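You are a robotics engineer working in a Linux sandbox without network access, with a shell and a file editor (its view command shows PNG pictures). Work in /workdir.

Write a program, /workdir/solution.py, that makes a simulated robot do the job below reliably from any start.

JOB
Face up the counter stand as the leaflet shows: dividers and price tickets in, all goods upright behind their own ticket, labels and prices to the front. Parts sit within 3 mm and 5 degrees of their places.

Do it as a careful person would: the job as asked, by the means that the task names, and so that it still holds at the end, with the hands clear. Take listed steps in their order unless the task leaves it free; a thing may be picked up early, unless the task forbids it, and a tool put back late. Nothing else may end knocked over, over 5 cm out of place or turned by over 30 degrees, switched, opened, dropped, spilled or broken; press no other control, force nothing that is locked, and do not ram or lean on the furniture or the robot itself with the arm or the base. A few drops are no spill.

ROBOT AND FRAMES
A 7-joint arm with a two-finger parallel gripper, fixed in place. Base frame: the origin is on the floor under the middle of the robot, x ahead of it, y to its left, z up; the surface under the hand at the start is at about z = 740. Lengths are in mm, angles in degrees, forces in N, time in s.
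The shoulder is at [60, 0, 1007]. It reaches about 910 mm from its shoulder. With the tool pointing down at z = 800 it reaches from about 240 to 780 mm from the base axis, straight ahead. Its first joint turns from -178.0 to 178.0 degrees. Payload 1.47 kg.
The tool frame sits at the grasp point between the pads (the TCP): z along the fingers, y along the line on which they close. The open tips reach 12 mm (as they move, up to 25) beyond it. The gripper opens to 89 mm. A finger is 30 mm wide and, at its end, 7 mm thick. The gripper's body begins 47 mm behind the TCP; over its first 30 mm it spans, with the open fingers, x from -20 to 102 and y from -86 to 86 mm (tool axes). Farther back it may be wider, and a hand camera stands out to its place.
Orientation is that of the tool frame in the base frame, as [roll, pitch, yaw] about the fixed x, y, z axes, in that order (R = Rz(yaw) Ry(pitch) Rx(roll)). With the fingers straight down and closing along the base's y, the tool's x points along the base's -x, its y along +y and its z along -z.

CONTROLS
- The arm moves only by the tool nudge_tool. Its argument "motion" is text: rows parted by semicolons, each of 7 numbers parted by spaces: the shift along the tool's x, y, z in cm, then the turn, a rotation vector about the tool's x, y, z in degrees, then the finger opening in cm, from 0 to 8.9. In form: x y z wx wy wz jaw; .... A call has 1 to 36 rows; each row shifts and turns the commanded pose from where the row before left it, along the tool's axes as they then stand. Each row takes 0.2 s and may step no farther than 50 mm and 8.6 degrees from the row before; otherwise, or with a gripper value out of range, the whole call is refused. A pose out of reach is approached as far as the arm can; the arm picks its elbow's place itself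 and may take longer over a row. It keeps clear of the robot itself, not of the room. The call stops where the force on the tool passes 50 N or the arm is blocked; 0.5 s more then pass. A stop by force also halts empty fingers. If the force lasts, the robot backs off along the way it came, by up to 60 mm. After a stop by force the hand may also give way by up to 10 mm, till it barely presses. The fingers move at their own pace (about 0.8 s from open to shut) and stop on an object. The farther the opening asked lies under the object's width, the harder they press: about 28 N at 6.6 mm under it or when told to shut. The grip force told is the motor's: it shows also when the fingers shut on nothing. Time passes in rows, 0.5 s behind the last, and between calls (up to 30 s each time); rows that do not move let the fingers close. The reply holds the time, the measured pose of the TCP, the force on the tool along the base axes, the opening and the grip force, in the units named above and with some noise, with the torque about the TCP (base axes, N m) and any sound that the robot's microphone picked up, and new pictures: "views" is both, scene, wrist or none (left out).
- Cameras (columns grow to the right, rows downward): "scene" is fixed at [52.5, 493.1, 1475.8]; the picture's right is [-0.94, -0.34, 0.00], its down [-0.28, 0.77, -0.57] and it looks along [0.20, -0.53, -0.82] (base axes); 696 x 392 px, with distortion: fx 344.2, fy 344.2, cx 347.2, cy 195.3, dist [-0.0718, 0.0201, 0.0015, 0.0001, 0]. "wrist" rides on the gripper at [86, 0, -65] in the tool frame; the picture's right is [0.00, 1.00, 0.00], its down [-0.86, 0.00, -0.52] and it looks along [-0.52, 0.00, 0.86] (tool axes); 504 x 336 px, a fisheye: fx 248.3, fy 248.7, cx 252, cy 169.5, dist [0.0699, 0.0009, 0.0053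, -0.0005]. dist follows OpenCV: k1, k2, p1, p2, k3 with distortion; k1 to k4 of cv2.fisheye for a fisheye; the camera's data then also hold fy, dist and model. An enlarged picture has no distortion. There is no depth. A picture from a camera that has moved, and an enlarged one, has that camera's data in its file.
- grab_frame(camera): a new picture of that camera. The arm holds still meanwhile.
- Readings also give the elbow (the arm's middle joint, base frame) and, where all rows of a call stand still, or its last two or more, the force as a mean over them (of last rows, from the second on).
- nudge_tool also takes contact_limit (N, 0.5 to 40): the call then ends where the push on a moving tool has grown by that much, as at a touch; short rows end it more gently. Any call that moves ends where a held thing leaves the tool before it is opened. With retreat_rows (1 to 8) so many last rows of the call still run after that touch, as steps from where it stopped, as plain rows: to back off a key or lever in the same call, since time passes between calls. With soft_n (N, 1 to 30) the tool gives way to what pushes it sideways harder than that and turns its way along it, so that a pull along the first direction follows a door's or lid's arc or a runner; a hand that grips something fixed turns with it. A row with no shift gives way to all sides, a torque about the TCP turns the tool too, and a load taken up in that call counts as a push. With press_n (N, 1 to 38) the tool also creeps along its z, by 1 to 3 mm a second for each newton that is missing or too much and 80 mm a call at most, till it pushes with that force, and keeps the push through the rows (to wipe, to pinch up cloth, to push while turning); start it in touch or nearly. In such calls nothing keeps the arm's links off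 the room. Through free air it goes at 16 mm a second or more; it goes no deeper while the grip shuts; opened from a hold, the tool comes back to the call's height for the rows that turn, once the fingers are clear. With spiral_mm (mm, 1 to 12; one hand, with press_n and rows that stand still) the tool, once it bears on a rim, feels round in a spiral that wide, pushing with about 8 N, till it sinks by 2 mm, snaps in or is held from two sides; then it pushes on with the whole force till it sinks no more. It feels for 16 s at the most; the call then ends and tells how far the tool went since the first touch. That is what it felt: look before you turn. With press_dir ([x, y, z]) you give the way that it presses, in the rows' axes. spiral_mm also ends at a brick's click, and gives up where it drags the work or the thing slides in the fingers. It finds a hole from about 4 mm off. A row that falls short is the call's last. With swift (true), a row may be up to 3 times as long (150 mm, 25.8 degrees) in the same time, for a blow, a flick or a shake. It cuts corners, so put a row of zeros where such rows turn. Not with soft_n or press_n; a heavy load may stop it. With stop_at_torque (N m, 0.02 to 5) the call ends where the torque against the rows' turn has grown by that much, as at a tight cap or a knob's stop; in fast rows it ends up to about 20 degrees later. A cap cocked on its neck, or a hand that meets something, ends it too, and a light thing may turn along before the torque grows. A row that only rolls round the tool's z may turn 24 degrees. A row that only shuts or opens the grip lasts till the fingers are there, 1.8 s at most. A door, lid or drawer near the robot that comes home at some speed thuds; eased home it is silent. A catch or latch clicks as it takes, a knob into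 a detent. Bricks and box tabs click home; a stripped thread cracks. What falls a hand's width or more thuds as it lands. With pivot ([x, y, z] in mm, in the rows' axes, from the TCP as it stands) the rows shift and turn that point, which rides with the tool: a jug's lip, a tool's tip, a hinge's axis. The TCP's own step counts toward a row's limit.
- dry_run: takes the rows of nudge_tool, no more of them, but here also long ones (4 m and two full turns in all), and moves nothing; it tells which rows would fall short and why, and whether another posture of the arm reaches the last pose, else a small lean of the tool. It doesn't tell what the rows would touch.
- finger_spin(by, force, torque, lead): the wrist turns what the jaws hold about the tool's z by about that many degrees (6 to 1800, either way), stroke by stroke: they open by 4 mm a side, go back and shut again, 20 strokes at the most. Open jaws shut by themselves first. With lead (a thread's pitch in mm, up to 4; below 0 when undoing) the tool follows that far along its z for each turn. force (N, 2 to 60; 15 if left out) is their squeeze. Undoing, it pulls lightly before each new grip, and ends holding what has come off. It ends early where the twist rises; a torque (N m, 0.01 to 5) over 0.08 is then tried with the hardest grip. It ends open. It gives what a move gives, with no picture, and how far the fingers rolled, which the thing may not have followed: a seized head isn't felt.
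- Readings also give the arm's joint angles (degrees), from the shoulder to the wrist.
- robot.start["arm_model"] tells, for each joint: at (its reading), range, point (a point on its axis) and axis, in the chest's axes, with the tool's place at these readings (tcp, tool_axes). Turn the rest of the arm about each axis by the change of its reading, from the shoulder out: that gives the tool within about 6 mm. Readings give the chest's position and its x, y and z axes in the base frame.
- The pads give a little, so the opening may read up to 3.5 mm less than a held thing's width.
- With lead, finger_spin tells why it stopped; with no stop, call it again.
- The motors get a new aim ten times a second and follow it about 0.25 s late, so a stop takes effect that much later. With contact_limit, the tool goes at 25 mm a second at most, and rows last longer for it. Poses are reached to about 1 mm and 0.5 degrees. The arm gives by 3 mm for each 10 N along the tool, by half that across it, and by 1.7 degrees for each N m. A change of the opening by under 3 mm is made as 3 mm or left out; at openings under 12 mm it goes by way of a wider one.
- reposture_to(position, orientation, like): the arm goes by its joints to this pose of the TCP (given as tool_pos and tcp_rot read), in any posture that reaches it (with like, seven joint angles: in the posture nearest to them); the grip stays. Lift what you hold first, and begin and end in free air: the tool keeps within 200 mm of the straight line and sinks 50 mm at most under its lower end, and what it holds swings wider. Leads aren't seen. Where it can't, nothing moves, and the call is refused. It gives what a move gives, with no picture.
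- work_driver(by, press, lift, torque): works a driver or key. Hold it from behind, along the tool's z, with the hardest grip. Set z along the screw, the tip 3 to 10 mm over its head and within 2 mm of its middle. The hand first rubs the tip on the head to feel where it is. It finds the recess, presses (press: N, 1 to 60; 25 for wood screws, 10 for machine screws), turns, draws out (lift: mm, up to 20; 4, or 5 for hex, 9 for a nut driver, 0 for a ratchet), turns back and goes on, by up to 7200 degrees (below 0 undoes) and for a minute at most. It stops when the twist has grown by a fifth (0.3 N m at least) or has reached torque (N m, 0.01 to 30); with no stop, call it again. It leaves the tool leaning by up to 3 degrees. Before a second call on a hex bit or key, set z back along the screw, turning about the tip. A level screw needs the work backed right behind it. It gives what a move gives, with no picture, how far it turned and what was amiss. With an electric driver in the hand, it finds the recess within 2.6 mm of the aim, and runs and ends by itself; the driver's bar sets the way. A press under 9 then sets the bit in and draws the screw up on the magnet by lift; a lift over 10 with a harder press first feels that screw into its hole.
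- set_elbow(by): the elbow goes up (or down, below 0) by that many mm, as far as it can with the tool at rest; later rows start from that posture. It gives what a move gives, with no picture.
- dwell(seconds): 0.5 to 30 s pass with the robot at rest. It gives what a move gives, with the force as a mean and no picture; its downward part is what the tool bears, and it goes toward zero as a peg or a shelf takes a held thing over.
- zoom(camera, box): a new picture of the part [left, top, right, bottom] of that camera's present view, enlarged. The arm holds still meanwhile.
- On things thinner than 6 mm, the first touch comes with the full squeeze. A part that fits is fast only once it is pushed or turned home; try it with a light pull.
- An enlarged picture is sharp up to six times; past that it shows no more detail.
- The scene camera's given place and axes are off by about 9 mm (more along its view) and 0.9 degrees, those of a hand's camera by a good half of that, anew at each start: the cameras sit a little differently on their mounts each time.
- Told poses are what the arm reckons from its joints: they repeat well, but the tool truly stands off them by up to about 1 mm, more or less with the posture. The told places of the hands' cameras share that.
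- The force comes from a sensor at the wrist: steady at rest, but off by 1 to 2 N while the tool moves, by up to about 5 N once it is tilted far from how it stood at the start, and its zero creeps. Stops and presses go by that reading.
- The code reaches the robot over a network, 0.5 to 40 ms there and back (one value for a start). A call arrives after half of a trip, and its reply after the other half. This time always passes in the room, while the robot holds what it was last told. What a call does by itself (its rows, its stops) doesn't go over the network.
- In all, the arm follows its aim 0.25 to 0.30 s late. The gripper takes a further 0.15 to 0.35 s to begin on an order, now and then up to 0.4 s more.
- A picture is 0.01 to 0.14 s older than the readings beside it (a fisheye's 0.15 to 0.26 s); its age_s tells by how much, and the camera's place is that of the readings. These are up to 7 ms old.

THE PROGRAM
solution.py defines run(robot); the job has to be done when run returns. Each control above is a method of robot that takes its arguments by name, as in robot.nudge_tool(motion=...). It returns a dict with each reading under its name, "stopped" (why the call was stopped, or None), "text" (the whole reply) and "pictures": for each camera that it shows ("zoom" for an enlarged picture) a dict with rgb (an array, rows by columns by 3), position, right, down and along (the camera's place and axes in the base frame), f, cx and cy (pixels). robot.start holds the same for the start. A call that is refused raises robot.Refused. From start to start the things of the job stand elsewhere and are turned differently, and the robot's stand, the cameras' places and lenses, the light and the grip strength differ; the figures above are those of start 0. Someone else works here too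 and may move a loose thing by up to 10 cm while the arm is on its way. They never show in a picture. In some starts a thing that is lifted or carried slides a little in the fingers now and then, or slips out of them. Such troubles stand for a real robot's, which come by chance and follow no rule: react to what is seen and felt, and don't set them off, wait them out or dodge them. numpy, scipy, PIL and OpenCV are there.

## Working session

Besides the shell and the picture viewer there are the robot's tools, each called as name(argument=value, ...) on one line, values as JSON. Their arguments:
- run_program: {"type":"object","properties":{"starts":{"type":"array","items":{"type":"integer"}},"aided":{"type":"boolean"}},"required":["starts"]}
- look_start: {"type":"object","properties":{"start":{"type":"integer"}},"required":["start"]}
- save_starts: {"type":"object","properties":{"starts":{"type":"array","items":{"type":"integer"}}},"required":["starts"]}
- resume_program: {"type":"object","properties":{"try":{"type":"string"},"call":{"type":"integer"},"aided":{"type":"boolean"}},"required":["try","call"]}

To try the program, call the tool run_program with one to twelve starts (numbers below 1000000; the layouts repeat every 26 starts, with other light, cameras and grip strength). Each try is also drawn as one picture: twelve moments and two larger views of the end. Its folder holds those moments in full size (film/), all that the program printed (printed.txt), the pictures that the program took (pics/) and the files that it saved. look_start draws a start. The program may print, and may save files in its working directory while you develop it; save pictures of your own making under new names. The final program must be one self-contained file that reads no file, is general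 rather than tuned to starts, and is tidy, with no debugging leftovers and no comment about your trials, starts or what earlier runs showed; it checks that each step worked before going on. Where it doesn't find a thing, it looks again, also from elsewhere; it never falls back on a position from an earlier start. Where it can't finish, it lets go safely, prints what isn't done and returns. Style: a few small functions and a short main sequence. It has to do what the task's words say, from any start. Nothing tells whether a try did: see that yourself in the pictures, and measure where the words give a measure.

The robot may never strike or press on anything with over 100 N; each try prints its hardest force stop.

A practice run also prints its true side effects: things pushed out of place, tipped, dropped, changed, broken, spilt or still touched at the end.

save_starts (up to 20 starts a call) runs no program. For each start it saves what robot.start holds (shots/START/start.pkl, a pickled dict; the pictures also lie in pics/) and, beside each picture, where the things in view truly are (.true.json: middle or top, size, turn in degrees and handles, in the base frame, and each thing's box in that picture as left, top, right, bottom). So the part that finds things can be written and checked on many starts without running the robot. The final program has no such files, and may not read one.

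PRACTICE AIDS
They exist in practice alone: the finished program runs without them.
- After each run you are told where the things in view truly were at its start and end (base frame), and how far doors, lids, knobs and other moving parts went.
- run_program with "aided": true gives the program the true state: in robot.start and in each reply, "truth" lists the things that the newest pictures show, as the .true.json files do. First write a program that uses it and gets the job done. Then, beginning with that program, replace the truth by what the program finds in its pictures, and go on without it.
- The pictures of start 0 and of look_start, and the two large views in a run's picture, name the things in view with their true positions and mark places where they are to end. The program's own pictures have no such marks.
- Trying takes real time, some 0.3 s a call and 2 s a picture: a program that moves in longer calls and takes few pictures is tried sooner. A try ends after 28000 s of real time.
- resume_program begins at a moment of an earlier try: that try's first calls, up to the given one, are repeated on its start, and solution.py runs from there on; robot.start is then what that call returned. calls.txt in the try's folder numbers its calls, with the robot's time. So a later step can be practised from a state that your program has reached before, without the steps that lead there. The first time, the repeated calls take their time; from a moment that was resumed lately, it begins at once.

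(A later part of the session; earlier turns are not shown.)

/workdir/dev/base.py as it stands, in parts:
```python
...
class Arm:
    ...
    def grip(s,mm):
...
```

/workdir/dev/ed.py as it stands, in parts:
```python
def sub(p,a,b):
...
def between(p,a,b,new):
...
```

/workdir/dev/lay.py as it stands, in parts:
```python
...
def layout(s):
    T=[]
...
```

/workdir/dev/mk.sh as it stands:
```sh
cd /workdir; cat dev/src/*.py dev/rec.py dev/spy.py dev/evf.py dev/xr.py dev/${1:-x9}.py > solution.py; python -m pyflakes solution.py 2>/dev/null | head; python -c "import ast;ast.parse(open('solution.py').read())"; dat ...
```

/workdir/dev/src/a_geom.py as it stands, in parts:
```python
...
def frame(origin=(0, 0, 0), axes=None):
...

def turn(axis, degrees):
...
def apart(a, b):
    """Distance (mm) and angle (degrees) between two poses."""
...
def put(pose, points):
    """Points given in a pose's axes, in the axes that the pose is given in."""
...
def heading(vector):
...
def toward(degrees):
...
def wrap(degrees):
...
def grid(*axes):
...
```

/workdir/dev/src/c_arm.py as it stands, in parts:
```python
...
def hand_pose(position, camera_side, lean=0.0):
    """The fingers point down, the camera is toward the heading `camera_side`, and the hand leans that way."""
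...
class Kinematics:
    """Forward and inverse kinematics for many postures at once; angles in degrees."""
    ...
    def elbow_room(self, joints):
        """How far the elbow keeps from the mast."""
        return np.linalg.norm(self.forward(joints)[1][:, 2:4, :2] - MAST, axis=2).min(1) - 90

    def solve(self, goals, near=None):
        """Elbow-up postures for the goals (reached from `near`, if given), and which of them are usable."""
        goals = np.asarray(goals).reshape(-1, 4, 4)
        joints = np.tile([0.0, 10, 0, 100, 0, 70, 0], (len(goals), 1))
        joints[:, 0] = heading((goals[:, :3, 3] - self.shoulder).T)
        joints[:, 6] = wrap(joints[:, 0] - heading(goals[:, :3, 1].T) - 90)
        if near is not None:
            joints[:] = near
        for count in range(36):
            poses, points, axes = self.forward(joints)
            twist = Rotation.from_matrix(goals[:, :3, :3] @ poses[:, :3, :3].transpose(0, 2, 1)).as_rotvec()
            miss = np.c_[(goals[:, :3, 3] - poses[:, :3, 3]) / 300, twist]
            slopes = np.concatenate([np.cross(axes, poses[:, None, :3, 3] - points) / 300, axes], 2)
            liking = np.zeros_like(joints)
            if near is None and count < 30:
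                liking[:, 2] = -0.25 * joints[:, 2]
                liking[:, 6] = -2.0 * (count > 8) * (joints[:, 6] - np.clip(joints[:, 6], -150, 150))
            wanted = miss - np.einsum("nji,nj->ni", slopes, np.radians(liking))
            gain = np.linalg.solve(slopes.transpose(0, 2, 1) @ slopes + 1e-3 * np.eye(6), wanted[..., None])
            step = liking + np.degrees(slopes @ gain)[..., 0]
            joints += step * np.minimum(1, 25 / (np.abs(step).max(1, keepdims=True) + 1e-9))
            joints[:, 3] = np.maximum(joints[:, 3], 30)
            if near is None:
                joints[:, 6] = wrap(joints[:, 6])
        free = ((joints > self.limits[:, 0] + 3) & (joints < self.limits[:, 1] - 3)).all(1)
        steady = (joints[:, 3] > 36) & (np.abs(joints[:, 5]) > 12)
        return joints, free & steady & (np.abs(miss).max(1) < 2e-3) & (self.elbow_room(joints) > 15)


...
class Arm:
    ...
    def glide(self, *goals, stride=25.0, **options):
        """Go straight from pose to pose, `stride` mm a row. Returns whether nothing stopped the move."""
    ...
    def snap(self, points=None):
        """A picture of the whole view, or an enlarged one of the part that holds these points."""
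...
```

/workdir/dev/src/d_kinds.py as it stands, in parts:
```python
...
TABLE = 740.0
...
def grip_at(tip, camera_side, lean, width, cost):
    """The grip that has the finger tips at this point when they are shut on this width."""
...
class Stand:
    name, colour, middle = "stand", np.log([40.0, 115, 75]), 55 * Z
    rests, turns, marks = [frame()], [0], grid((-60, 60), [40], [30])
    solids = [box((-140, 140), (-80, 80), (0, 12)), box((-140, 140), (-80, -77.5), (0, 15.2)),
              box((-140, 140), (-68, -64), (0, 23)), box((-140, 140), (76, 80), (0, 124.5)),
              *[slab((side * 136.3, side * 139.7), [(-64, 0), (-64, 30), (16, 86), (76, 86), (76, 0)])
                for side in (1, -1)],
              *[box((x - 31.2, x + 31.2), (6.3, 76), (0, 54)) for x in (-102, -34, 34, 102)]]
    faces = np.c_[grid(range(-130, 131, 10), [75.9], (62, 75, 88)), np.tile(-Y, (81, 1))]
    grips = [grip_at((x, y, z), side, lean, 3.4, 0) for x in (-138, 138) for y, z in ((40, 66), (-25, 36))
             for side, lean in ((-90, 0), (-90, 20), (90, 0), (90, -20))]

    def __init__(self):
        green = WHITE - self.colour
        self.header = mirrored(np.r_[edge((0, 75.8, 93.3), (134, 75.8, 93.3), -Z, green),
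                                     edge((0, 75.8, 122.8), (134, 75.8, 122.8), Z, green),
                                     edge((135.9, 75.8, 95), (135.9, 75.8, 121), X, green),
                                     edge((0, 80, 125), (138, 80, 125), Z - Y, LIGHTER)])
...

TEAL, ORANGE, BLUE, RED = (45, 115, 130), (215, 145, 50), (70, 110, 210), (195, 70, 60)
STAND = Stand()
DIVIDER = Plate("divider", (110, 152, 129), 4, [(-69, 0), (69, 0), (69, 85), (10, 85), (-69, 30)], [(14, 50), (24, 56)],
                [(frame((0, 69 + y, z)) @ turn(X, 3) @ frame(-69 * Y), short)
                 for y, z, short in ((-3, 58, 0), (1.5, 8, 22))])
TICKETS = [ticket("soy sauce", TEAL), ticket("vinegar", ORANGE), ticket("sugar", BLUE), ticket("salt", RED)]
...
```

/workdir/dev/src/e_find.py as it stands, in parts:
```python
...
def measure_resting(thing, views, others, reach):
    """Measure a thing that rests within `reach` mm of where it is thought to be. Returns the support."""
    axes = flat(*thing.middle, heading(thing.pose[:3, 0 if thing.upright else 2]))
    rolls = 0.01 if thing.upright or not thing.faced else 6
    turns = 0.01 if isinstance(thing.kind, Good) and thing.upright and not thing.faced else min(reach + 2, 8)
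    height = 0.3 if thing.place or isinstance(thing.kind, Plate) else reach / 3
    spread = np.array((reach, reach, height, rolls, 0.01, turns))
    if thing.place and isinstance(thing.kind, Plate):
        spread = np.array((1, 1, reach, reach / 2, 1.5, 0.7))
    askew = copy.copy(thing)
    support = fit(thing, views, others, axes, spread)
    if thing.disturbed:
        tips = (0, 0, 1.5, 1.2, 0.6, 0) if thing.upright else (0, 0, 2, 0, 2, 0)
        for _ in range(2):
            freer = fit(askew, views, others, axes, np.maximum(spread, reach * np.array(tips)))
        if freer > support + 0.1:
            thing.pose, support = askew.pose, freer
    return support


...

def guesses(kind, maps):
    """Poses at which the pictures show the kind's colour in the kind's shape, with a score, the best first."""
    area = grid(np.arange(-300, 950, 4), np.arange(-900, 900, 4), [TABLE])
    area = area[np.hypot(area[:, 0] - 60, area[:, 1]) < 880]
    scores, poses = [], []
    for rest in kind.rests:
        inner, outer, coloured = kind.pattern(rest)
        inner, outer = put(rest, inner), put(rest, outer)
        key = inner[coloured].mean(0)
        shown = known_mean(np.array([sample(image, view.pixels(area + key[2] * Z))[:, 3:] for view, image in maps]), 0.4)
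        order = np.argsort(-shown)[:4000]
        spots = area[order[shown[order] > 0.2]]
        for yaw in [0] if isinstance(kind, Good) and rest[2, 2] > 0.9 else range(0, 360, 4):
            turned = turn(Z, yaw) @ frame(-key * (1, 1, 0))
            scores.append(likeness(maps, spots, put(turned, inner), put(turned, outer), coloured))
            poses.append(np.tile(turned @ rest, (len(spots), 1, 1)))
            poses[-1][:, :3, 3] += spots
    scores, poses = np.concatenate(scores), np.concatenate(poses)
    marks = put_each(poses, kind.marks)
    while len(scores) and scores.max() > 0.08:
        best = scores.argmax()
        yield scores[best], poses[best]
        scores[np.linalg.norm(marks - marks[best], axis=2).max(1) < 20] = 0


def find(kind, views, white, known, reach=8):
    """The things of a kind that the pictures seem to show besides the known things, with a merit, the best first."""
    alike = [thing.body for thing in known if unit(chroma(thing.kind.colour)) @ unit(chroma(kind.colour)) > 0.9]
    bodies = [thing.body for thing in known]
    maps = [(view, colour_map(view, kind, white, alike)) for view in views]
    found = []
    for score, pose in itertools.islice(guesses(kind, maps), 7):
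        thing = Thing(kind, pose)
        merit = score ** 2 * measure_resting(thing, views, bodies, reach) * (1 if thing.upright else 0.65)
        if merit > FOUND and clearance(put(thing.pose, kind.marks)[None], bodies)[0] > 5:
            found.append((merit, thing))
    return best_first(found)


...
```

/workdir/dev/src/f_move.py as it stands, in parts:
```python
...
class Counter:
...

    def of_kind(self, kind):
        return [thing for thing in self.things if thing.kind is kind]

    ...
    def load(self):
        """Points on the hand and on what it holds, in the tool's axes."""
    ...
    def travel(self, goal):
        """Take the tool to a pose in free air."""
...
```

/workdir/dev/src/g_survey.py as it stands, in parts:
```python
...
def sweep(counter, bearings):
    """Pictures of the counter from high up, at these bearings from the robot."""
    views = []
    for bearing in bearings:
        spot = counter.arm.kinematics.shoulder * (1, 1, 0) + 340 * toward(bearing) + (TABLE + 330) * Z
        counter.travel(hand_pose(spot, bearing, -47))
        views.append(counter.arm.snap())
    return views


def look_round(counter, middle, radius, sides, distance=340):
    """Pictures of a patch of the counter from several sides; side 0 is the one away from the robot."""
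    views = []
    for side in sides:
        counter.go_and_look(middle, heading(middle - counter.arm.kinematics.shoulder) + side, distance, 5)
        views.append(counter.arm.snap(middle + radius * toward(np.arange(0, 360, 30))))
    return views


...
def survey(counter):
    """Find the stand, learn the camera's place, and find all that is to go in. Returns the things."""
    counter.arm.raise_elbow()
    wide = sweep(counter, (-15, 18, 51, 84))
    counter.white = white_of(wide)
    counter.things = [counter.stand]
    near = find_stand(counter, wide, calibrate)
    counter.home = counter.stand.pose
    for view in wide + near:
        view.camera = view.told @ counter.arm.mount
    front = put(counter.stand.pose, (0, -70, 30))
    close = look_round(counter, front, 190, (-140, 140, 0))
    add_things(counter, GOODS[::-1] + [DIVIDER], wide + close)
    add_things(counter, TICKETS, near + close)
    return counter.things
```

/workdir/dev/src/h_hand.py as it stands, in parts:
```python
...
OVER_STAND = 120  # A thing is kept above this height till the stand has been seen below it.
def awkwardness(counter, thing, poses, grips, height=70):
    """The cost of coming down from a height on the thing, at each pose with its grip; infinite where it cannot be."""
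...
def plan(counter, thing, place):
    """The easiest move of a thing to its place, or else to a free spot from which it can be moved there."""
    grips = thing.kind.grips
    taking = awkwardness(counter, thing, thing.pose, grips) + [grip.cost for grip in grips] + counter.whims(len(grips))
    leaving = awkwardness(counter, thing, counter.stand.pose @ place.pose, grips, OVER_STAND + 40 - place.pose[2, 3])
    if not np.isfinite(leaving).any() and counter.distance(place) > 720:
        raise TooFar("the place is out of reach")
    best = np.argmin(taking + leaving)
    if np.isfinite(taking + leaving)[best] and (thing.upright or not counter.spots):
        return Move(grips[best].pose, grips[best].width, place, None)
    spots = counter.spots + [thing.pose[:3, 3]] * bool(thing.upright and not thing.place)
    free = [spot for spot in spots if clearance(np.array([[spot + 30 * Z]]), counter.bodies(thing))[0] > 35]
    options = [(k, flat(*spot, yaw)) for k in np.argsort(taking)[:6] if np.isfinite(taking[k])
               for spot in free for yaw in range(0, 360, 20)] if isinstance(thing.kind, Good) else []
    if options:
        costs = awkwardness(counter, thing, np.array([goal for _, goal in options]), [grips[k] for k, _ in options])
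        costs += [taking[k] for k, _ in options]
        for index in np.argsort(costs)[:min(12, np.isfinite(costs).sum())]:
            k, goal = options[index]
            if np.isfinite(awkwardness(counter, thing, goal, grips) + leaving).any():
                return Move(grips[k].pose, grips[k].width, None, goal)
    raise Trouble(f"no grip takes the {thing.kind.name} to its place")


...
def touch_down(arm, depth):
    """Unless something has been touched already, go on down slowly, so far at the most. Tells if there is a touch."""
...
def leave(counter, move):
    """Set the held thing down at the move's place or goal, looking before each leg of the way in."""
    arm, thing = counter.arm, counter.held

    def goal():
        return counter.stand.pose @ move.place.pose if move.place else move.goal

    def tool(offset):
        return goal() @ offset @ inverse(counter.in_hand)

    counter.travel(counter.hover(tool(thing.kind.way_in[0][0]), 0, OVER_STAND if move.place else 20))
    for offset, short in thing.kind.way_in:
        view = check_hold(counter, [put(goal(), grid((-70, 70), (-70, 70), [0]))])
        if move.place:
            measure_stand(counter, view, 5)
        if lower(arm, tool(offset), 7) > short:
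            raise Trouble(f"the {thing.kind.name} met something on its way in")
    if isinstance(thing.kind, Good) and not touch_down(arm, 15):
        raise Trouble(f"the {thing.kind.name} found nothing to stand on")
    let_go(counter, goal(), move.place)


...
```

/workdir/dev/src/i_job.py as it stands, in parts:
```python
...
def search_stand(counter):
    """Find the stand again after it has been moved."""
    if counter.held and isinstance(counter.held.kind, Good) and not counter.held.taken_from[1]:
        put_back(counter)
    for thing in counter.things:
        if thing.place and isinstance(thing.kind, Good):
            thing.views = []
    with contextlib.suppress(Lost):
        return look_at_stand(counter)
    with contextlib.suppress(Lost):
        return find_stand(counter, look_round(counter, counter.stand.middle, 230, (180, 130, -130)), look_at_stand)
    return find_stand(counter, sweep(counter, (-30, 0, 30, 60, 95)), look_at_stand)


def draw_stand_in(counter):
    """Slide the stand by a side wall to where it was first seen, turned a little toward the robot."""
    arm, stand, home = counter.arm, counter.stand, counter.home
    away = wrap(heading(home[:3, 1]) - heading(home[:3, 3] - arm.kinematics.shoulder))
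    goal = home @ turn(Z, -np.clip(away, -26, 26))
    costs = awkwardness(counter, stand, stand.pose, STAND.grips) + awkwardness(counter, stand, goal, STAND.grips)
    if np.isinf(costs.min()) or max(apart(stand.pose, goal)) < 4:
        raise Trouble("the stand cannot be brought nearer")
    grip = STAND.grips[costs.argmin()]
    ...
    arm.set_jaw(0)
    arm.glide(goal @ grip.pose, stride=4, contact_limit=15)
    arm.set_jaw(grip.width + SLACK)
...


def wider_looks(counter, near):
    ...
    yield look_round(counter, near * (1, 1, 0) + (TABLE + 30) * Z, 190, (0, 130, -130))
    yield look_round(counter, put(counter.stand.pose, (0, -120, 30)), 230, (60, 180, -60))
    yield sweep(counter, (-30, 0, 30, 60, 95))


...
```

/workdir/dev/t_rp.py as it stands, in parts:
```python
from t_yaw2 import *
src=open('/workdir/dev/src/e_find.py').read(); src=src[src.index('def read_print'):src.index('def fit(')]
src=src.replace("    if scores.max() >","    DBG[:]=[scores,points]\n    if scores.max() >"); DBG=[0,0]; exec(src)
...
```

```bash
cd /workdir/dev; cat sim.py lay.py; cat spy.py evf.py rec.py | head -200
```

```text
# offline run of the motion planning with perfect sight
from t_find import *
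from lay import layout
G=fill.__globals__
class Fake:
    class Refused(Exception): pass
    def __init__(s,n):
        s.start=pickle.load(open(f'/workdir/shots/{n}/start.pkl','rb')); s.k=Kinematics(s.start); s.j=np.array(s.start['joint angles']); s.gap=89.; s.notes=[]; s.c=None; s.n=0; s.near=999; s.width=0; s.time=0
    def read(s):
        P=s.k.forward(s.j[None])[0][0]; s.n+=1
        s.near=min(s.near,np.hypot(*(put(P,CAMERA[:3,3])-s.k.shoulder)[:2]) if put(P,CAMERA[:3,3])[2]<1150 else 999)
        return {'tool_pos':P[:3,3],'tcp_rot':Rotation.from_matrix(P[:3,:3]).as_euler('xyz',degrees=True),'finger_gap':s.gap,'joint angles':s.j.copy(),'wrist_force':np.zeros(3),'stopped':None}
    def nudge_tool(s,motion,**k):
        P=s.k.forward(s.j[None])[0][0]; rows=[np.array(r.split(),float) for r in motion.split(';')]; path=[]
        for r in rows: P=P@small(np.r_[r[:3]*10,r[3:6]]); path.append(P)
        s.time+=0.2*len(rows)+.5
        s.gap=max(rows[-1][6]*10,s.width)
        if apart(P,path[0])[0]>0.01 or np.abs(rows[0][:6]).max()>0:
            for Q in path[7::8]+[P]:
                j,ok=s.k.solve(Q,s.j); s.j=j[0]
                if apart(s.k.forward(j)[0][0],Q)[0]>1.5: s.notes.append('SHORT'); break
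        return s.read()
    def set_elbow(s,by): return s.read()
    def reposture_to(s,like,**k): s.j=np.array(like); s.time+=2.2; return s.read()
Arm.snap=lambda s,p=None:None
G['measure']=lambda *a:True; G['measure_stand']=lambda *a:None; G['measure_resting']=lambda *a:1
def read_print(th,*a): th.faced=True
def measure_held(c,*a): c.held.pose=c.arm.pose@c.in_hand
def touch_down(*a): return True
_take=take
def take(c,th,m): c.arm.robot.width=m.width; _take(c,th,m)
_plan=plan
def plan(c,th,place):
    m=_plan(c,th,place); Gs=[Grip(m.grip,m.width,0)]; g=c.stand.pose@place.pose if m.place else m.goal
    c.arm.robot.notes.append(f'{"" if m.place else "S"}{np.degrees(np.arccos(-m.grip[2,2])):.0f}:{awkwardness(c,th,th.pose,Gs)[0]:.0f}+{awkwardness(c,th,g,Gs)[0]:.0f}'); return m
_ds=draw_stand_in
def draw_stand_in(c): c.arm.robot.width=3.4; _ds(c)
G.update(read_print=read_print,measure_held=measure_held,touch_down=touch_down,take=take,plan=plan)
def setup(n,rng,move=0):
    T=layout(n); r=Fake(n); c=Counter(r)
    c.stand.pose=true_thing(STAND,match(STAND,T)[0]).pose; c.things=[c.stand]; c.home=c.stand.pose
    for k,_ in KINDS[1:]:
        for t in match(k,T):
            th=true_thing(k,t)
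            if not th.upright: th.pose=th.pose@turn(Z,180*(th.pose[2,1]<0))
            c.things.append(th)
    return r,c
if __name__=='__main__':
  import builtins
  for n in eval(sys.argv[1]):
    r,c=setup(n,np.random.default_rng(n)); t0=time.time(); G['print']=lambda *a:r.notes.append('<'+a[0][:60]+'>')
    c.arm.swing(r.k.solve(hand_pose((400,100,1070),20,-47))[0][0])
    for place in sorted(PLACES,key=lambda p:(p.rank,-c.distance(p))):
        if not fill(c,place): r.notes.append('FAIL')
    try: look_at_stand(c)
    except Trouble as t: r.notes.append(str(t))
    N=[k if (m:=len(list(g)))==1 else f'{k}x{m}' for k,g in itertools.groupby(r.notes)]
    builtins.print(n,' '.join(N),f'| near {r.near:.0f} calls {r.n} sim {r.time:.0f} cpu {time.time()-t0:.0f}s',flush=True)
import json,glob,pickle,numpy as np
def layout(s):
    T=[]
    for f in sorted(glob.glob(f'/workdir/shots/{s}/**/*.true.json',recursive=True)):
        d=json.load(open(f)); d=d['things'] if isinstance(d,dict) else d
        for t in d:
            if not any(t['name']==u['name'] and np.linalg.norm(np.subtract(t['centre'],u['centre']))<10 for u in T): T.append(t)
    return T
if __name__=='__main__':
  N=set()
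  for s in range(26):
    t=layout(s); st=pickle.load(open(f'/workdir/shots/{s}/start.pkl','rb')); N|={x['name'] for x in t}
    S=next(x for x in t if 'stand' in x['name']); c=np.array(S['centre']); J=[x for x in t if any(w in x['name'] for w in ('jar','bottle','divider','ticket')) and 'rack' not in x['name']]
    b=np.degrees(np.arctan2(c[1],c[0]-60))
    print(s,len(J),c,S['yaw'],'r',round(np.hypot(c[0]-60,c[1])),'bear',round(b),'front-vs-robot',round((S['yaw']-90-b)%360-180),'lying',[x['name'][:8] for x in t if x.get('tilt',0)>45], 'r',[f(round(np.hypot(x['centre'][0]-60,x['centre'][1])) for x in J) for f in (min,max)])
  print(sorted(N))
# development only: logs what the program measures beside the truth
_LOG=open('log.txt','w'); _C=[None]; _R=[None]
np.set_printoptions(precision=1,suppress=True,linewidth=200)
def say(*a): print(f'{_R[0].last["clock"]:6.0f} #{_R[0].n:<4d} p{len(_R[0].log)-1:<4d}',*a,file=_LOG,flush=True)
def _centre(th):
    P=np.concatenate([s.hull.points for s in th.kind.solids]); return put(th.pose,(P.min(0)+P.max(0))/2)
def _vs(th):
    T=[t for t in getattr(_R[0],'tr',[]) if all(x in t['name'] for x in th.kind.name.split())]
    if not T: return ''
    t=min(T,key=lambda t:np.linalg.norm(_centre(th)-t['centre'])); yaw=t['yaw']-90*('ticket' in th.kind.name)
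    d=(_centre(th)-t['centre'])@turn(Z,yaw)[:3,:3]
    return f"err {d} yaw {wrap(heading(th.pose[:3,0])-yaw):.1f} tilt {np.degrees(np.arccos(min(1,th.pose[2,2]))):.1f}/{t['tilt']}"
_sup=[]
def _wrap(name,after):
    f=globals()[name]
    def g(*a,**k):
        if name not in ('best_pose',): _sup.clear()
        if name in ('measure','measure_stand','measure_held'): _snap(name,a,k)
        try: r=f(*a,**k)
        except Trouble as t:
            if name!='best_pose': say('!!',name,t,_s())
            raise
        after(r,*a); return r
    globals()[name]=g
_vi=View.__init__
def _init(s,*a): _vi(s,*a); s.n=len(_R[0].log)-1
View.__init__=_init
def _snap(name,a,k):
    c=a[0]; things=c.things+[x for x in a if isinstance(x,Thing) and x not in c.things]; args=[('thing',things.index(x)) if isinstance(x,Thing) else ('view',x.n) if isinstance(x,View) else x for x in a[1:]]
    _R[0].log[-1].setdefault('calls',[]).append(dict(name=name,args=args,kw=k,in_hand=c.in_hand,tool=c.arm.pose,joints=c.arm.joints,spots=list(c.spots),taken_from=c.held and (c.held.taken_from[0],None),
        things=[(t.kind.name,t.pose.copy(),t.faced,t.held,PLACES.index(t.place) if t.place else None,[v.n for v in t.views]) for t in things]))
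def _note(th): _R[0].log[-1].setdefault('fits',[]).append((th.kind.name,th.pose.copy(),th.held,th.faced))
def _s(): return ' '.join(f'{x:.2f}' for x in _sup)
_wrap('best_pose',lambda r,*a:_sup.append(r[1]))
_wrap('measure',lambda r,c,th,*a:(say('  measure',th.kind.name,r,_s(),'faced'*th.faced,_vs(th)),_note(th)))
_wrap('measure_stand',lambda r,c,*a:(say('  stand',_s(),_vs(c.stand)),_note(c.stand)))
_mv=[None]
def _held(r,c,*a):
    th=c.held or _mv[1]; say('  held',_s(),'gap',_R[0].last['finger_gap'],'slid',step_between(np.eye(4),c.in_hand@_mv[0].grip),_vs(th)); _note(th)
_wrap('measure_held',_held)
def _plan(r,c,th,place): _mv[:]=[r,th]; say('PLAN',place.name,'direct' if r.place else 'stage','lean',round(np.degrees(np.arccos(min(1,-r.grip[2,2])))),'side',round(heading(r.grip[:3,0])),'tipz',round(put(r.grip,tip_reach(r.width)*Z)[2]))
_wrap('plan',_plan)
_wrap('lower',lambda r,arm,tool,*a:say('  lower',round(r,1),'off',(arm.pose[:3,3]-tool[:3,3])@tool[:3,:3],step_between(tool,arm.pose)[3:],'F',arm.force,(arm.reading['stopped'] or '')[:60]))
def _sits(r,c,th,place,*a):
    if th.place: say('SITS',place.name,r,step_between(c.stand.pose@place.pose,th.pose))
_wrap('sits',_sits)
def _fromtruth(counter,kinds,views):
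    T=[]
    for p in _R[0].log:
        for t in p['truth'] or []:
            if not any(t['name']==u['name'] and np.linalg.norm(np.subtract(t['centre'],u['centre']))<10 for u in T): T.append(t)
    for kind in kinds:
        for t in T:
            if all(x in t['name'] for x in kind.name.split()):
                P=np.concatenate([s.hull.points for s in kind.solids]); R=turn(Z,t['yaw']-90*('ticket' in kind.name)) if isinstance(kind,Plate) else np.eye(4)
                if t['tilt']>45: R=turn(Z,t['yaw'])@turn(X,90)
                counter.things.append(Thing(kind,frame(np.add(t['centre'],(2,-2,0)))@R@frame(-(P.min(0)+P.max(0))/2)))

for _n in ('take','leave','inspect'): _wrap(_n,lambda *a:None)
_wrap('search',lambda r,c,kind,*a:say('SEARCHED',kind.name,[(t.middle.round(),t.upright) for t in c.of_kind(kind)]))
for _n in ('put_back','search_stand','look_over'): _wrap(_n,lambda r,*a,n=_n:say(n.upper(),r and [p.name for p in PLACES if p not in r]))
def _surveyed(r,c):
    _R[0].log[0]['mount']=c.arm.mount; _R[0].log[0]['white']=c.white; _R[0].log[0]['start']={k:v for k,v in _R[0].start.items() if k!='pictures'}
    say('SURVEY',len(r)); _R[0].log[0]['survey']=[(t.kind.name,t.pose.copy()) for t in r]
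_wrap('survey',_surveyed)
def _eval(T):
    S=next(t for t in T if 'stand' in t['name']); best=None
    for dy in np.arange(-.5,.51,.1):
        P=flat(*S['centre'][:2],740,S['yaw']+dy); rows=[]
        for pl in PLACES:
            C=np.concatenate([s.hull.points for s in pl.kind.solids]); g=put(P@pl.pose,(C.min(0)+C.max(0))/2)
            ts=[t for t in T if all(x in t['name'] for x in pl.kind.name.split())]
            if not ts: rows.append((999,0,pl.name)); continue
            t=min(ts,key=lambda t:np.linalg.norm(g-t['centre'])); rows.append((np.linalg.norm(g-t['centre']),max(abs(wrap(t['yaw']-S['yaw']-dy)),t.get('tilt',0)),pl.name))
        c=sum(min(r[0],4)**2 for r in rows)
        if best is None or c<best[0]: best=c,rows
    rows=best[1]
    return f"EVAL worst {max(r[0] for r in rows):.1f} mm {max(r[1] for r in rows):.1f} deg; "+', '.join(f'{n} {d:.1f}/{a:.0f}' for d,a,n in rows if d>2.2 or a>3.5)
import pickle, time, traceback
class Rec:
    """development wrapper: records pictures and truth"""
    def __init__(s,robot):
        s.r=robot; s.start=robot.start; s.Refused=robot.Refused; s.log=[]; s.last=robot.start; s.tag=''; s.n=0; s.truth={}; s.tr=[]; s.t0=time.time()
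        s.note(robot.start)
    def note(s,r):
        if 'finger_gap' in r: s.last=r
        tr=r.get('truth')
        if tr is not None: tr=tr['things'] if isinstance(tr,dict) else tr; s.tr=tr
        for k,p in r.get('pictures',{}).items():
            p=dict(p); p.update(tag=s.tag,truth=tr,gap=s.last['finger_gap'],cam=k,call=s.n,clock=s.last['clock']); s.log.append(p)
    def __getattr__(s,name):
        f=getattr(s.r,name)
        def call(**kw):
            r=f(**kw); s.n+=1; s.note(r)
            if r.get('stopped') and 'changed by as much' not in r['stopped']: say('STOP',name,r['stopped'][:150])
            for l in r['text'].split('\n'):
                if 'sound' in l.lower() or 'heard' in l.lower(): say('SOUND',l[:150])
            return r
        return call
    def save(s):
        import cv2
        for p in s.log:
            if 'rgb' in p: p['jpg']=cv2.imencode('.png',p.pop('rgb'))[1]
        pickle.dump(s.log,open('log.pkl','wb'))
```

```bash
cd /workdir/dev; python - <<'E'
from lay import *
for s in (0,2,20):
    T=layout(s)
    print(s,[(t['name'],t['centre'],t.get('size')) for t in T if not any(w in t['name'] for w in ('jar','bottle','ticket','divider')) or 'rack' in t['name']])
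print()
for s in range(26):
    t=layout(s); S=next(x for x in t if 'stand' in x['name']); c=np.array(S['centre']); a=np.radians(S['yaw']); R=np.array([[np.cos(a),-np.sin(a)],[np.sin(a),np.cos(a)]])
    f=lambda w:np.mean([x['centre'][:2] for x in t if w in x['name'] and 'rack' not in x['name']],0)
    print(s,c[:2],S['yaw'],'tick',f('ticket').round(),((f('ticket')-c[:2])@R).round(),'div',f('divider').round(),((f('divider')-c[:2])@R).round(),'bot',f('bottle').round(),'jar',f('jar').round())
E
```

```text
0 [('counter stand', [510.0, 126.0, 802.0], [280.0, 160.0, 125.0])]
2 [('counter stand', [512.0, 554.0, 802.0], [280.0, 160.0, 125.0])]
20 [('counter stand', [523.0, 40.0, 802.0], [280.0, 160.0, 125.0])]

0 [510. 126.] -88.0 tick [339.  66.] [  53. -173.] div [327. 221.] [-101. -180.] bot [420. 140.] jar [476. 139.]
1 [340. 484.] -53.0 tick [260. 288.] [ 109. -182.] div [148. 394.] [ -44. -208.] bot [269. 396.] jar [300. 430.]
2 [512. 554.] 31.0 tick [403. 346.] [-200. -122.] div [293. 456.] [-238.   29.] bot [412. 465.] jar [448. 499.]
3 [317. 503.] -40.0 tick [225. 322.] [  46. -198.] div [121. 437.] [-108. -177.] bot [233. 431.] jar [269. 467.]
4 [531. 214.] -91.0 tick [328. 166.] [  52. -202.] div [324. 321.] [-103. -209.] bot [420. 240.] jar [470. 236.]
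5 [312. 484.] -40.0 tick [236. 326.] [  43. -170.] div [122. 431.] [-112. -163.] bot [233. 431.] jar [269. 467.]
6 [442. 511.] -26.0 tick [368. 311.] [  21. -212.] div [258. 421.] [-125. -162.] bot [375. 431.] jar [410. 467.]
7 [384. 428.] -32.0 tick [297. 240.] [  26. -205.] div [187. 350.] [-125. -170.] bot [304. 360.] jar [343. 393.]
8 [516. 193.] -85.0 tick [330. 110.] [  66. -192.] div [335. 265.] [ -88. -174.] bot [421. 186.] jar [468. 172.]
9 [484. 528.] -37.0 tick [406. 360.] [  39. -181.] div [291. 464.] [-116. -167.] bot [410. 467.] jar [446. 502.]
10 [397. 456.] -50.0 tick [332. 276.] [  96. -165.] div [223. 385.] [ -58. -179.] bot [340. 396.] jar [375. 431.]
11 [404. 472.] -60.0 tick [332. 276.] [ 134. -160.] div [223. 385.] [ -16. -200.] bot [339. 396.] jar [388. 419.]
12 [385. 504.] -28.0 tick [297. 311.] [  13. -212.] div [187. 421.] [-135. -166.] bot [306. 430.] jar [338. 461.]
13 [333. 480.] -44.0 tick [260. 283.] [  84. -193.] div [146. 389.] [ -71. -195.] bot [269. 396.] jar [309. 430.]
14 [344. 452.] -40.0 tick [250. 271.] [  44. -200.] div [151. 390.] [-108. -172.] bot [269. 396.] jar [304. 431.]
15 [291. 481.] -45.0 tick [216. 305.] [  71. -177.] div [114. 422.] [ -83. -167.] bot [233. 431.] jar [268. 460.]
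16 [445. 492.] -49.0 tick [368. 330.] [  72. -165.] div [262. 443.] [ -83. -171.] bot [375. 431.] jar [410. 467.]
17 [408. 505.] -41.0 tick [332. 346.] [  47. -169.] div [223. 456.] [-108. -158.] bot [340. 467.] jar [378. 504.]
18 [306. 505.] -59.0 tick [227. 322.] [ 116. -162.] div [117. 432.] [ -34. -199.] bot [233. 431.] jar [271. 467.]
19 [322. 541.] -41.0 tick [262. 360.] [  74. -176.] div [151. 467.] [ -81. -168.] bot [269. 467.] jar [315. 487.]
20 [523.  40.] -103.0 tick [334. -26.] [ 106. -169.] div [333. 129.] [ -44. -205.] bot [420.  40.] jar [470.  40.]
21 [497. 541.] -44.0 tick [410. 358.] [  65. -193.] div [295. 461.] [ -90. -198.] bot [410. 467.] jar [444. 507.]
22 [326. 543.] -48.0 tick [262. 346.] [ 103. -179.] div [152. 456.] [ -52. -187.] bot [269. 467.] jar [304. 502.]
23 [515. 149.] -102.0 tick [334.  73.] [ 112. -161.] div [336. 228.] [ -40. -192.] bot [420. 140.] jar [465. 140.]
24 [364. 415.] -39.0 tick [298. 242.] [  58. -176.] div [184. 346.] [ -97. -167.] bot [304. 360.] jar [344. 401.]
25 [414. 458.] -32.0 tick [332. 276.] [  27. -198.] div [223. 385.] [-124. -163.] bot [340. 396.] jar [375. 431.]
```

```bash
cd /workdir/dev; cat dl.py | head -40; python vw.py 39 98 2 3 4 5
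```

```text
import glob,pickle,sys,os,time,json
for _f in sorted(glob.glob('/workdir/dev/src/*.py')):
    exec(compile(open(_f).read(),_f,'exec'))
from mont import mont,load,bgr
np.set_printoptions(precision=2,suppress=True,linewidth=170)
def draw(v,P,col=(0,0,255),im=None,k=2):
    if im is None:
        im=np.clip(v.rgb[...,::-1]*235/np.percentile(v.rgb,99),0,255).astype(np.uint8)
        im=cv2.resize(im,None,fx=k,fy=k,interpolation=cv2.INTER_CUBIC)
    if len(P):
        uv=v.pixels(P) if P.shape[1]==3 else P
        for u in uv:
            if np.abs(u).max()<5000: cv2.circle(im,tuple(int(round(((c+.5)*k-.5)*16)) for c in u),18,col,-1,cv2.LINE_AA,4)
    return im
_vi=View.__init__
def _init(self,p,m,g): _vi(self,p,m,g); self.rgb=p['rgb'].astype(np.float32)
View.__init__=_init
```

View /workdir/dev/a.png

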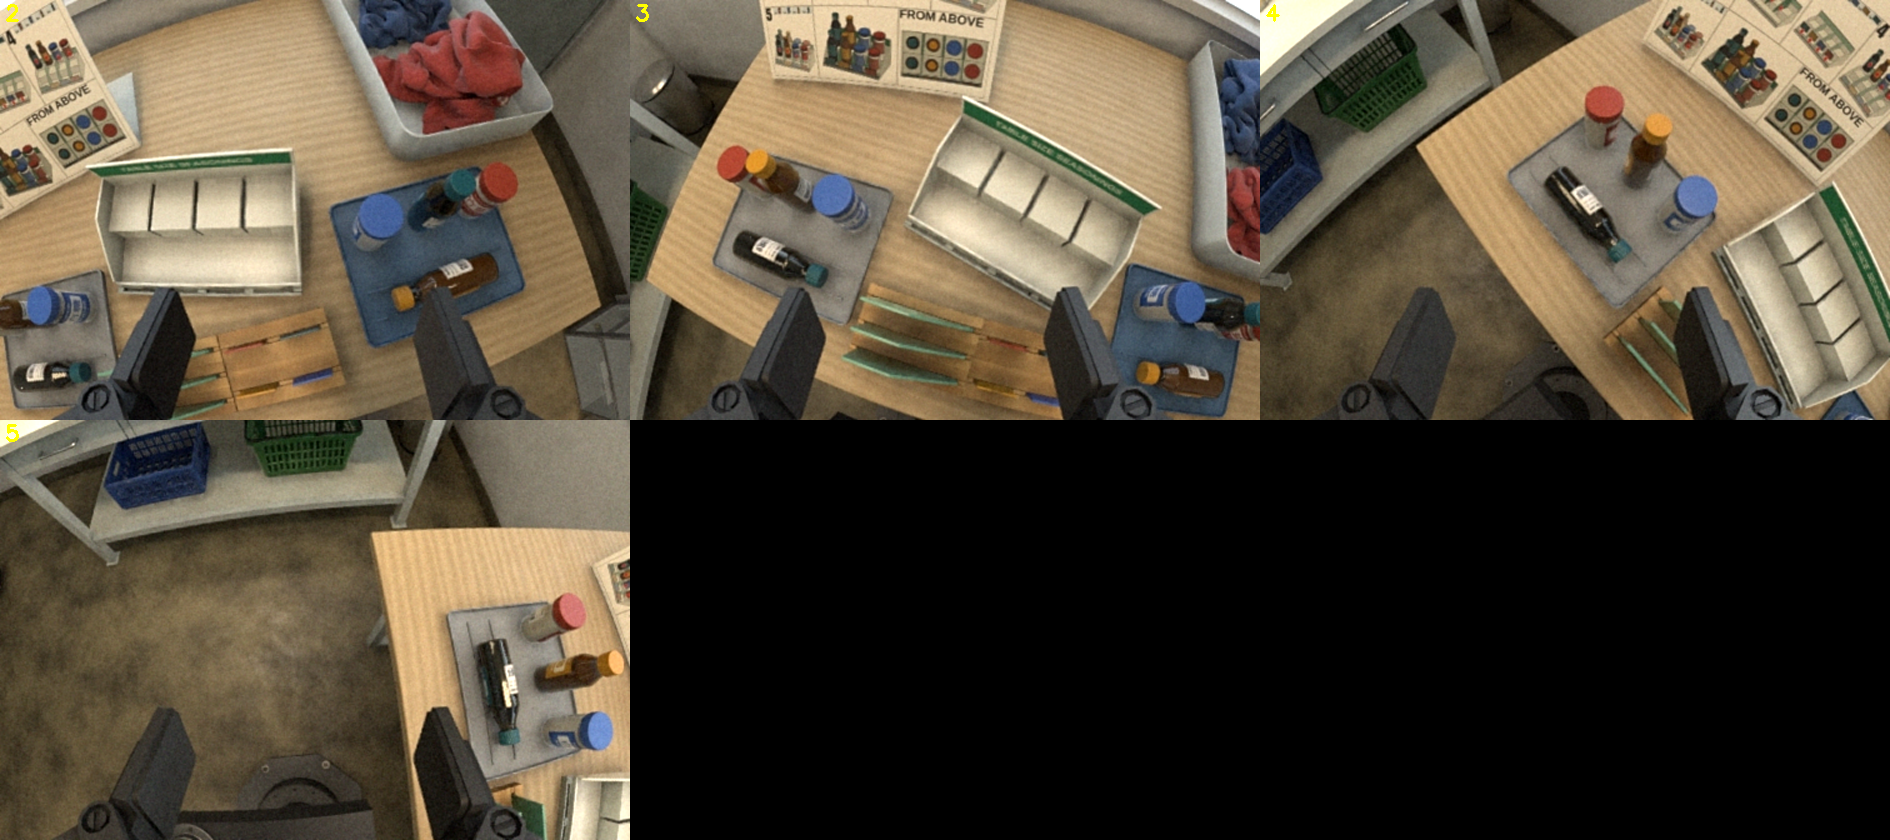

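```bash
cd /workdir/dev; cp -r src src_039; python - <<'E'
from ed import *
# 1 stand
sub('src/i_job.py','''    away = wrap(heading(home[:3, 1]) - heading(home[:3, 3] - arm.kinematics.shoulder))
    goal = home @ turn(Z, -np.clip(away, -26, 26))
    costs = awkwardness(counter, stand, stand.pose, STAND.grips) + awkwardness(counter, stand, goal, STAND.grips)
    if np.isinf(costs.min()) or max(apart(stand.pose, goal)) < 4:
''','''    bearing = heading(home[:3, 3] - arm.kinematics.shoulder)
    away = np.clip(wrap(heading(home[:3, 1]) - bearing), -26, 26)
    goal = frame(1.5 * away * toward(bearing + 90)) @ home @ turn(Z, -away)
    costs = np.sum([awkwardness(counter, stand, pose, STAND.grips) for pose in (stand.pose, goal)], 0)
    costs += [grip.cost for grip in STAND.grips]
    distance, angle = apart(stand.pose, goal)
    if np.isinf(costs.min()) or distance < 15 and angle < 5:
''')
sub('src/i_job.py','stride=4, contact_limit=15','stride=4, contact_limit=30')
sub('src/d_kinds.py','grips = [grip_at((x, y, z), side, lean, 3.4, 0) for x in (-138, 138) for y, z in ((40, 66), (-25, 36))','grips = [grip_at((x, y, z), side, lean, 3.4, y > 0) for x in (-138, 138) for y, z in ((40, 66), (-25, 36))')
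# 2 divider
sub('src/d_kinds.py','''                [(frame((0, 69 + y, z)) @ turn(X, 3) @ frame(-69 * Y), short)
                 for y, z, short in ((-3, 58, 0), (1.5, 8, 22))])''','''                [(nose_down(-3, 68, 13), 0), (nose_down(0, 34, 13), 5)])''')
sub('src/d_kinds.py','''TEAL, ORANGE, BLUE, RED =''','''def nose_down(y, z, degrees):
    """A divider's pose, relative to its place, with its heel shifted so far and its nose lowered."""
    return frame((0, 69 + y, z)) @ turn(X, degrees) @ frame(-69 * Y)


TEAL, ORANGE, BLUE, RED =''')
sub('src/h_hand.py','''    if isinstance(thing.kind, Good) and not touch_down(arm, 15):''','''    if thing.kind is DIVIDER:
        arm.glide(tool(nose_down(0.3, 5, 1.5)), stride=2, contact_limit=7)
    if isinstance(thing.kind, Good) and not touch_down(arm, 15):''')
sub('src/h_hand.py','''    leaving = awkwardness(counter, thing, counter.stand.pose @ place.pose, grips, OVER_STAND + 40 - place.pose[2, 3])
''','''    goal, height = counter.stand.pose @ place.pose, OVER_STAND + 40 - place.pose[2, 3]
    leaving = awkwardness(counter, thing, goal, grips, height)
    if thing.kind is DIVIDER:
        leaving = np.maximum(leaving, awkwardness(counter, thing, goal @ DIVIDER.way_in[-1][0], grips, height))
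''')
# 3 freer fit
sub('src/e_find.py','''    if thing.disturbed:
        tips = (0, 0, 1.5, 1.2, 0.6, 0) if''','''    if thing.disturbed or thing.place and support < 0.6:
        tips = (0, 0.7, 1.5, 1.2, 0.6, 0) if''')
# 4 sweep
sub('src/c_arm.py','axis=2).min(1) - 90','axis=2).min(1) - 82')
sub('src/c_arm.py','self.elbow_room(joints) > 15','self.elbow_room(joints) > 12')
between('src/g_survey.py','''    views = []
    for bearing in bearings:''','''def look_round''','''    kinematics, views = counter.arm.kinematics, []
    above = kinematics.shoulder * (1, 1, 0) + (TABLE + 330) * Z
    poses = np.array([hand_pose(above + 340 * toward(bearing), bearing, -47) for bearing in bearings])
    for pose in poses[kinematics.solve(poses)[1]]:
        counter.travel(pose)
        views.append(counter.arm.snap())
    return views


''')
# 5 survey
sub('src/g_survey.py','''    front = put(counter.stand.pose, (0, -70, 30))
    close = look_round(counter, front, 190, (-140, 140, 0))''','''    close = look_round(counter, counter.before_stand(85), 190, (-140, 140, 0))''')
sub('src/i_job.py','put(counter.stand.pose, (0, -120, 30)), 230','counter.before_stand(120), 230')
sub('src/f_move.py','''    def of_kind(self, kind):''','''    def before_stand(self, distance):
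        """A point just over the counter, so far from the stand toward the robot."""
        middle = self.stand.pose[:3, 3]
        return middle + distance * toward(heading(self.arm.kinematics.shoulder - middle)) + 30 * Z

    def of_kind(self, kind):''')
sub('src/e_find.py','''def guesses(kind, maps):
    """Poses at which the pictures show the kind's colour in the kind's shape, with a score, the best first."""
    area = grid(np.arange(-300, 950, 4), np.arange(-900, 900, 4), [TABLE])
    area = area[np.hypot(area[:, 0] - 60, area[:, 1]) < 880]
''','''def search_area(known):
    """Spots on the counter within reach, but none far behind the stand, where the leaflet shows drawings of it all."""
    spots = grid(np.arange(-300, 950, 4), np.arange(-900, 900, 4), [TABLE])
    spots = spots[np.hypot(spots[:, 0] - 60, spots[:, 1]) < 880]
    for stand in (thing for thing in known if thing.kind is STAND):
        spots = spots[(spots - stand.middle) @ toward(heading(stand.middle)) < 140]
    return spots


def guesses(kind, maps, area):
    """Poses at which the pictures show the kind's colour in the kind's shape, with a score, the best first."""
''')
sub('src/e_find.py','guesses(kind, maps), 7)','guesses(kind, maps, search_area(known)), 7)')
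E
export OMP_NUM_THREADS=1 OPENBLAS_NUM_THREADS=1
(python t_mv.py "[(39,73,37),(39,73,39)]" > /tmp/o1 2>&1 &) ; python - <<'E'
from dl import *
for n in (0,2,20,21,9,73):
    k=Kinematics(pickle.load(open(f'/workdir/shots/{n}/start.pkl','rb')))
    B=(-30,-15,0,18,30,51,60,84,95)
    above=k.shoulder*(1,1,0)+(TABLE+330)*Z
    j,u=k.solve(np.array([hand_pose(above+340*toward(b),b,-47) for b in B])); print(n,u.astype(int),k.elbow_room(j).round())
E
sleep 20; cat /tmp/o1
```

```text
0 [0 1 1 1 1 1 1 1 1] [ -5.  57. 116. 183. 224. 287. 311. 361. 378.]
2 [0 1 1 1 1 1 1 1 1] [ -5.  57. 116. 183. 224. 287. 311. 361. 378.]
20 [0 1 1 1 1 1 1 1 1] [ -5.  57. 116. 183. 224. 287. 311. 361. 377.]
21 [0 1 1 1 1 1 1 1 1] [ -5.  57. 116. 183. 224. 287. 311. 361. 378.]
9 [0 1 1 1 1 1 1 1 1] [ -4.  57. 117. 183. 224. 287. 311. 361. 378.]
73 [0 1 1 1 1 1 1 1 1] [ -4.  57. 117. 183. 224. 287. 311. 361. 378.]
73 37 divider 0.82 [-1.2 -2.   0.4] 4.7 5
73 39 divider 0.77 [-1.9 -2.   0.8] 5.3 5
```

```bash
cd /workdir/dev; sed -i 's/(-30, 0, 30, 60, 95)/(-20, 5, 35, 65, 95)/' src/i_job.py; export OMP_NUM_THREADS=1 OPENBLAS_NUM_THREADS=1; (python sim.py "[2,21,9,6,17,19,1]" > /tmp/o1 2>&1 &) ; python sim.py "[0,20,4,8,23,22,12]" > /tmp/o2 2>&1; sleep 25; cat /tmp/o1 /tmp/o2
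```

```text
2 <divider 3: the place is out of reach> 40:0+0 20:0+0 10:0+0 20:0+4 0:0+3x3 32:4+0 22:0+0 S22:0+0 22:0+0x2 32:1+2 11:2+4 S50:0+0 11:0+0 S50:0+0 11:0+0 | near 281 calls 534 sim 1087 cpu 60s
21 10:0+0x3 0:0+3x4 22:4+0 22:0+3 S0:0+0 22:0+0 32:0+0 32:1+1 11:0+4 S50:0+0 22:0+0 S50:0+0 11:0+0 | near 296 calls 543 sim 1108 cpu 59s
9 10:0+0x3 0:0+3x4 11:0+0 22:0+1 S0:0+0 40:5+4 32:0+0 32:1+2 11:0+4 S50:0+0 11:0+0 S50:0+0 0:0+0 | near 295 calls 522 sim 1066 cpu 59s
6 10:0+0 0:0+1x2 0:0+3x4 11:0+0 11:0+2 11:1+0 11:0+0 22:0+0 11:0+4 S50:0+0 0:0+0 S50:0+0 0:0+0 | near 232 calls 510 sim 1040 cpu 55s
17 0:0+1x3 0:0+3x4 0:0+0 0:0+1 11:0+0 22:0+0 11:0+0 S22:0+0 11:0+0 S50:0+0 0:0+0 S50:0+0 0:0+0 | near 235 calls 538 sim 1098 cpu 66s
19 0:0+1x3 0:0+3x4 0:0+0x2 11:0+0x3 S22:0+0 11:0+0 S50:0+0 0:0+0 S50:0+0 0:0+0 | near 221 calls 534 sim 1086 cpu 67s
1 0:0+0 0:0+1x2 0:0+3x2 0:1+3 0:0+3 0:0+0 0:0+1 0:0+0x2 0:0+1 11:0+1 S50:1+0 0:0+0 S50:0+0 0:0+0 | near 191 calls 514 sim 1049 cpu 64s
0 0:0+1x3 0:1+3 0:2+3x2 0:1+3 0:0+0 0:0+1 0:0+0x4 S50:1+0 0:0+0 S50:0+0 0:0+0 | near 166 calls 510 sim 1038 cpu 78s
20 0:0+1x2 0:1+1 0:1+3 0:2+3x2 0:1+3 0:0+0 0:0+1 0:0+0x4 S50:0+0 0:0+0 S50:0+0 0:0+0 | near 162 calls 519 sim 1059 cpu 74s
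4 0:0+0 0:0+1x2 0:1+3x2 0:2+3 0:0+3 0:0+0 0:0+1 0:0+0 11:0+0x2 22:0+3 S50:2+0 0:0+0 S50:0+0 0:0+0 | near 182 calls 520 sim 1059 cpu 64s
8 0:0+1x3 0:1+3x2 0:2+3 0:0+3 0:0+0x4 11:0+0 11:0+1 S50:1+0 0:0+0 S50:0+0 0:0+0 | near 175 calls 493 sim 1002 cpu 66s
23 0:0+0x2 0:0+1 0:1+3 0:2+3x2 0:1+3 0:0+0 0:0+1 0:0+0x2 0:1+0 0:0+0 S50:1+0 0:0+0 S50:0+0 0:0+0 | near 170 calls 510 sim 1041 cpu 67s
22 0:0+0 0:0+1x2 0:0+3x4 0:0+0 0:0+1 11:0+0x3 S22:0+0 22:1+3 S50:0+0 0:0+0 S50:0+0 0:0+0 | near 209 calls 546 sim 1109 cpu 63s
12 0:0+1x3 0:0+3x4 11:0+0 0:0+1 0:0+0 11:0+0 22:0+0 0:0+1 S50:0+0 0:0+0 S50:0+0 0:0+0 | near 231 calls 509 sim 1034 cpu 61s
```

```bash
sh /workdir/dev/mk.sh xu
```

```text
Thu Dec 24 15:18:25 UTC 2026
```

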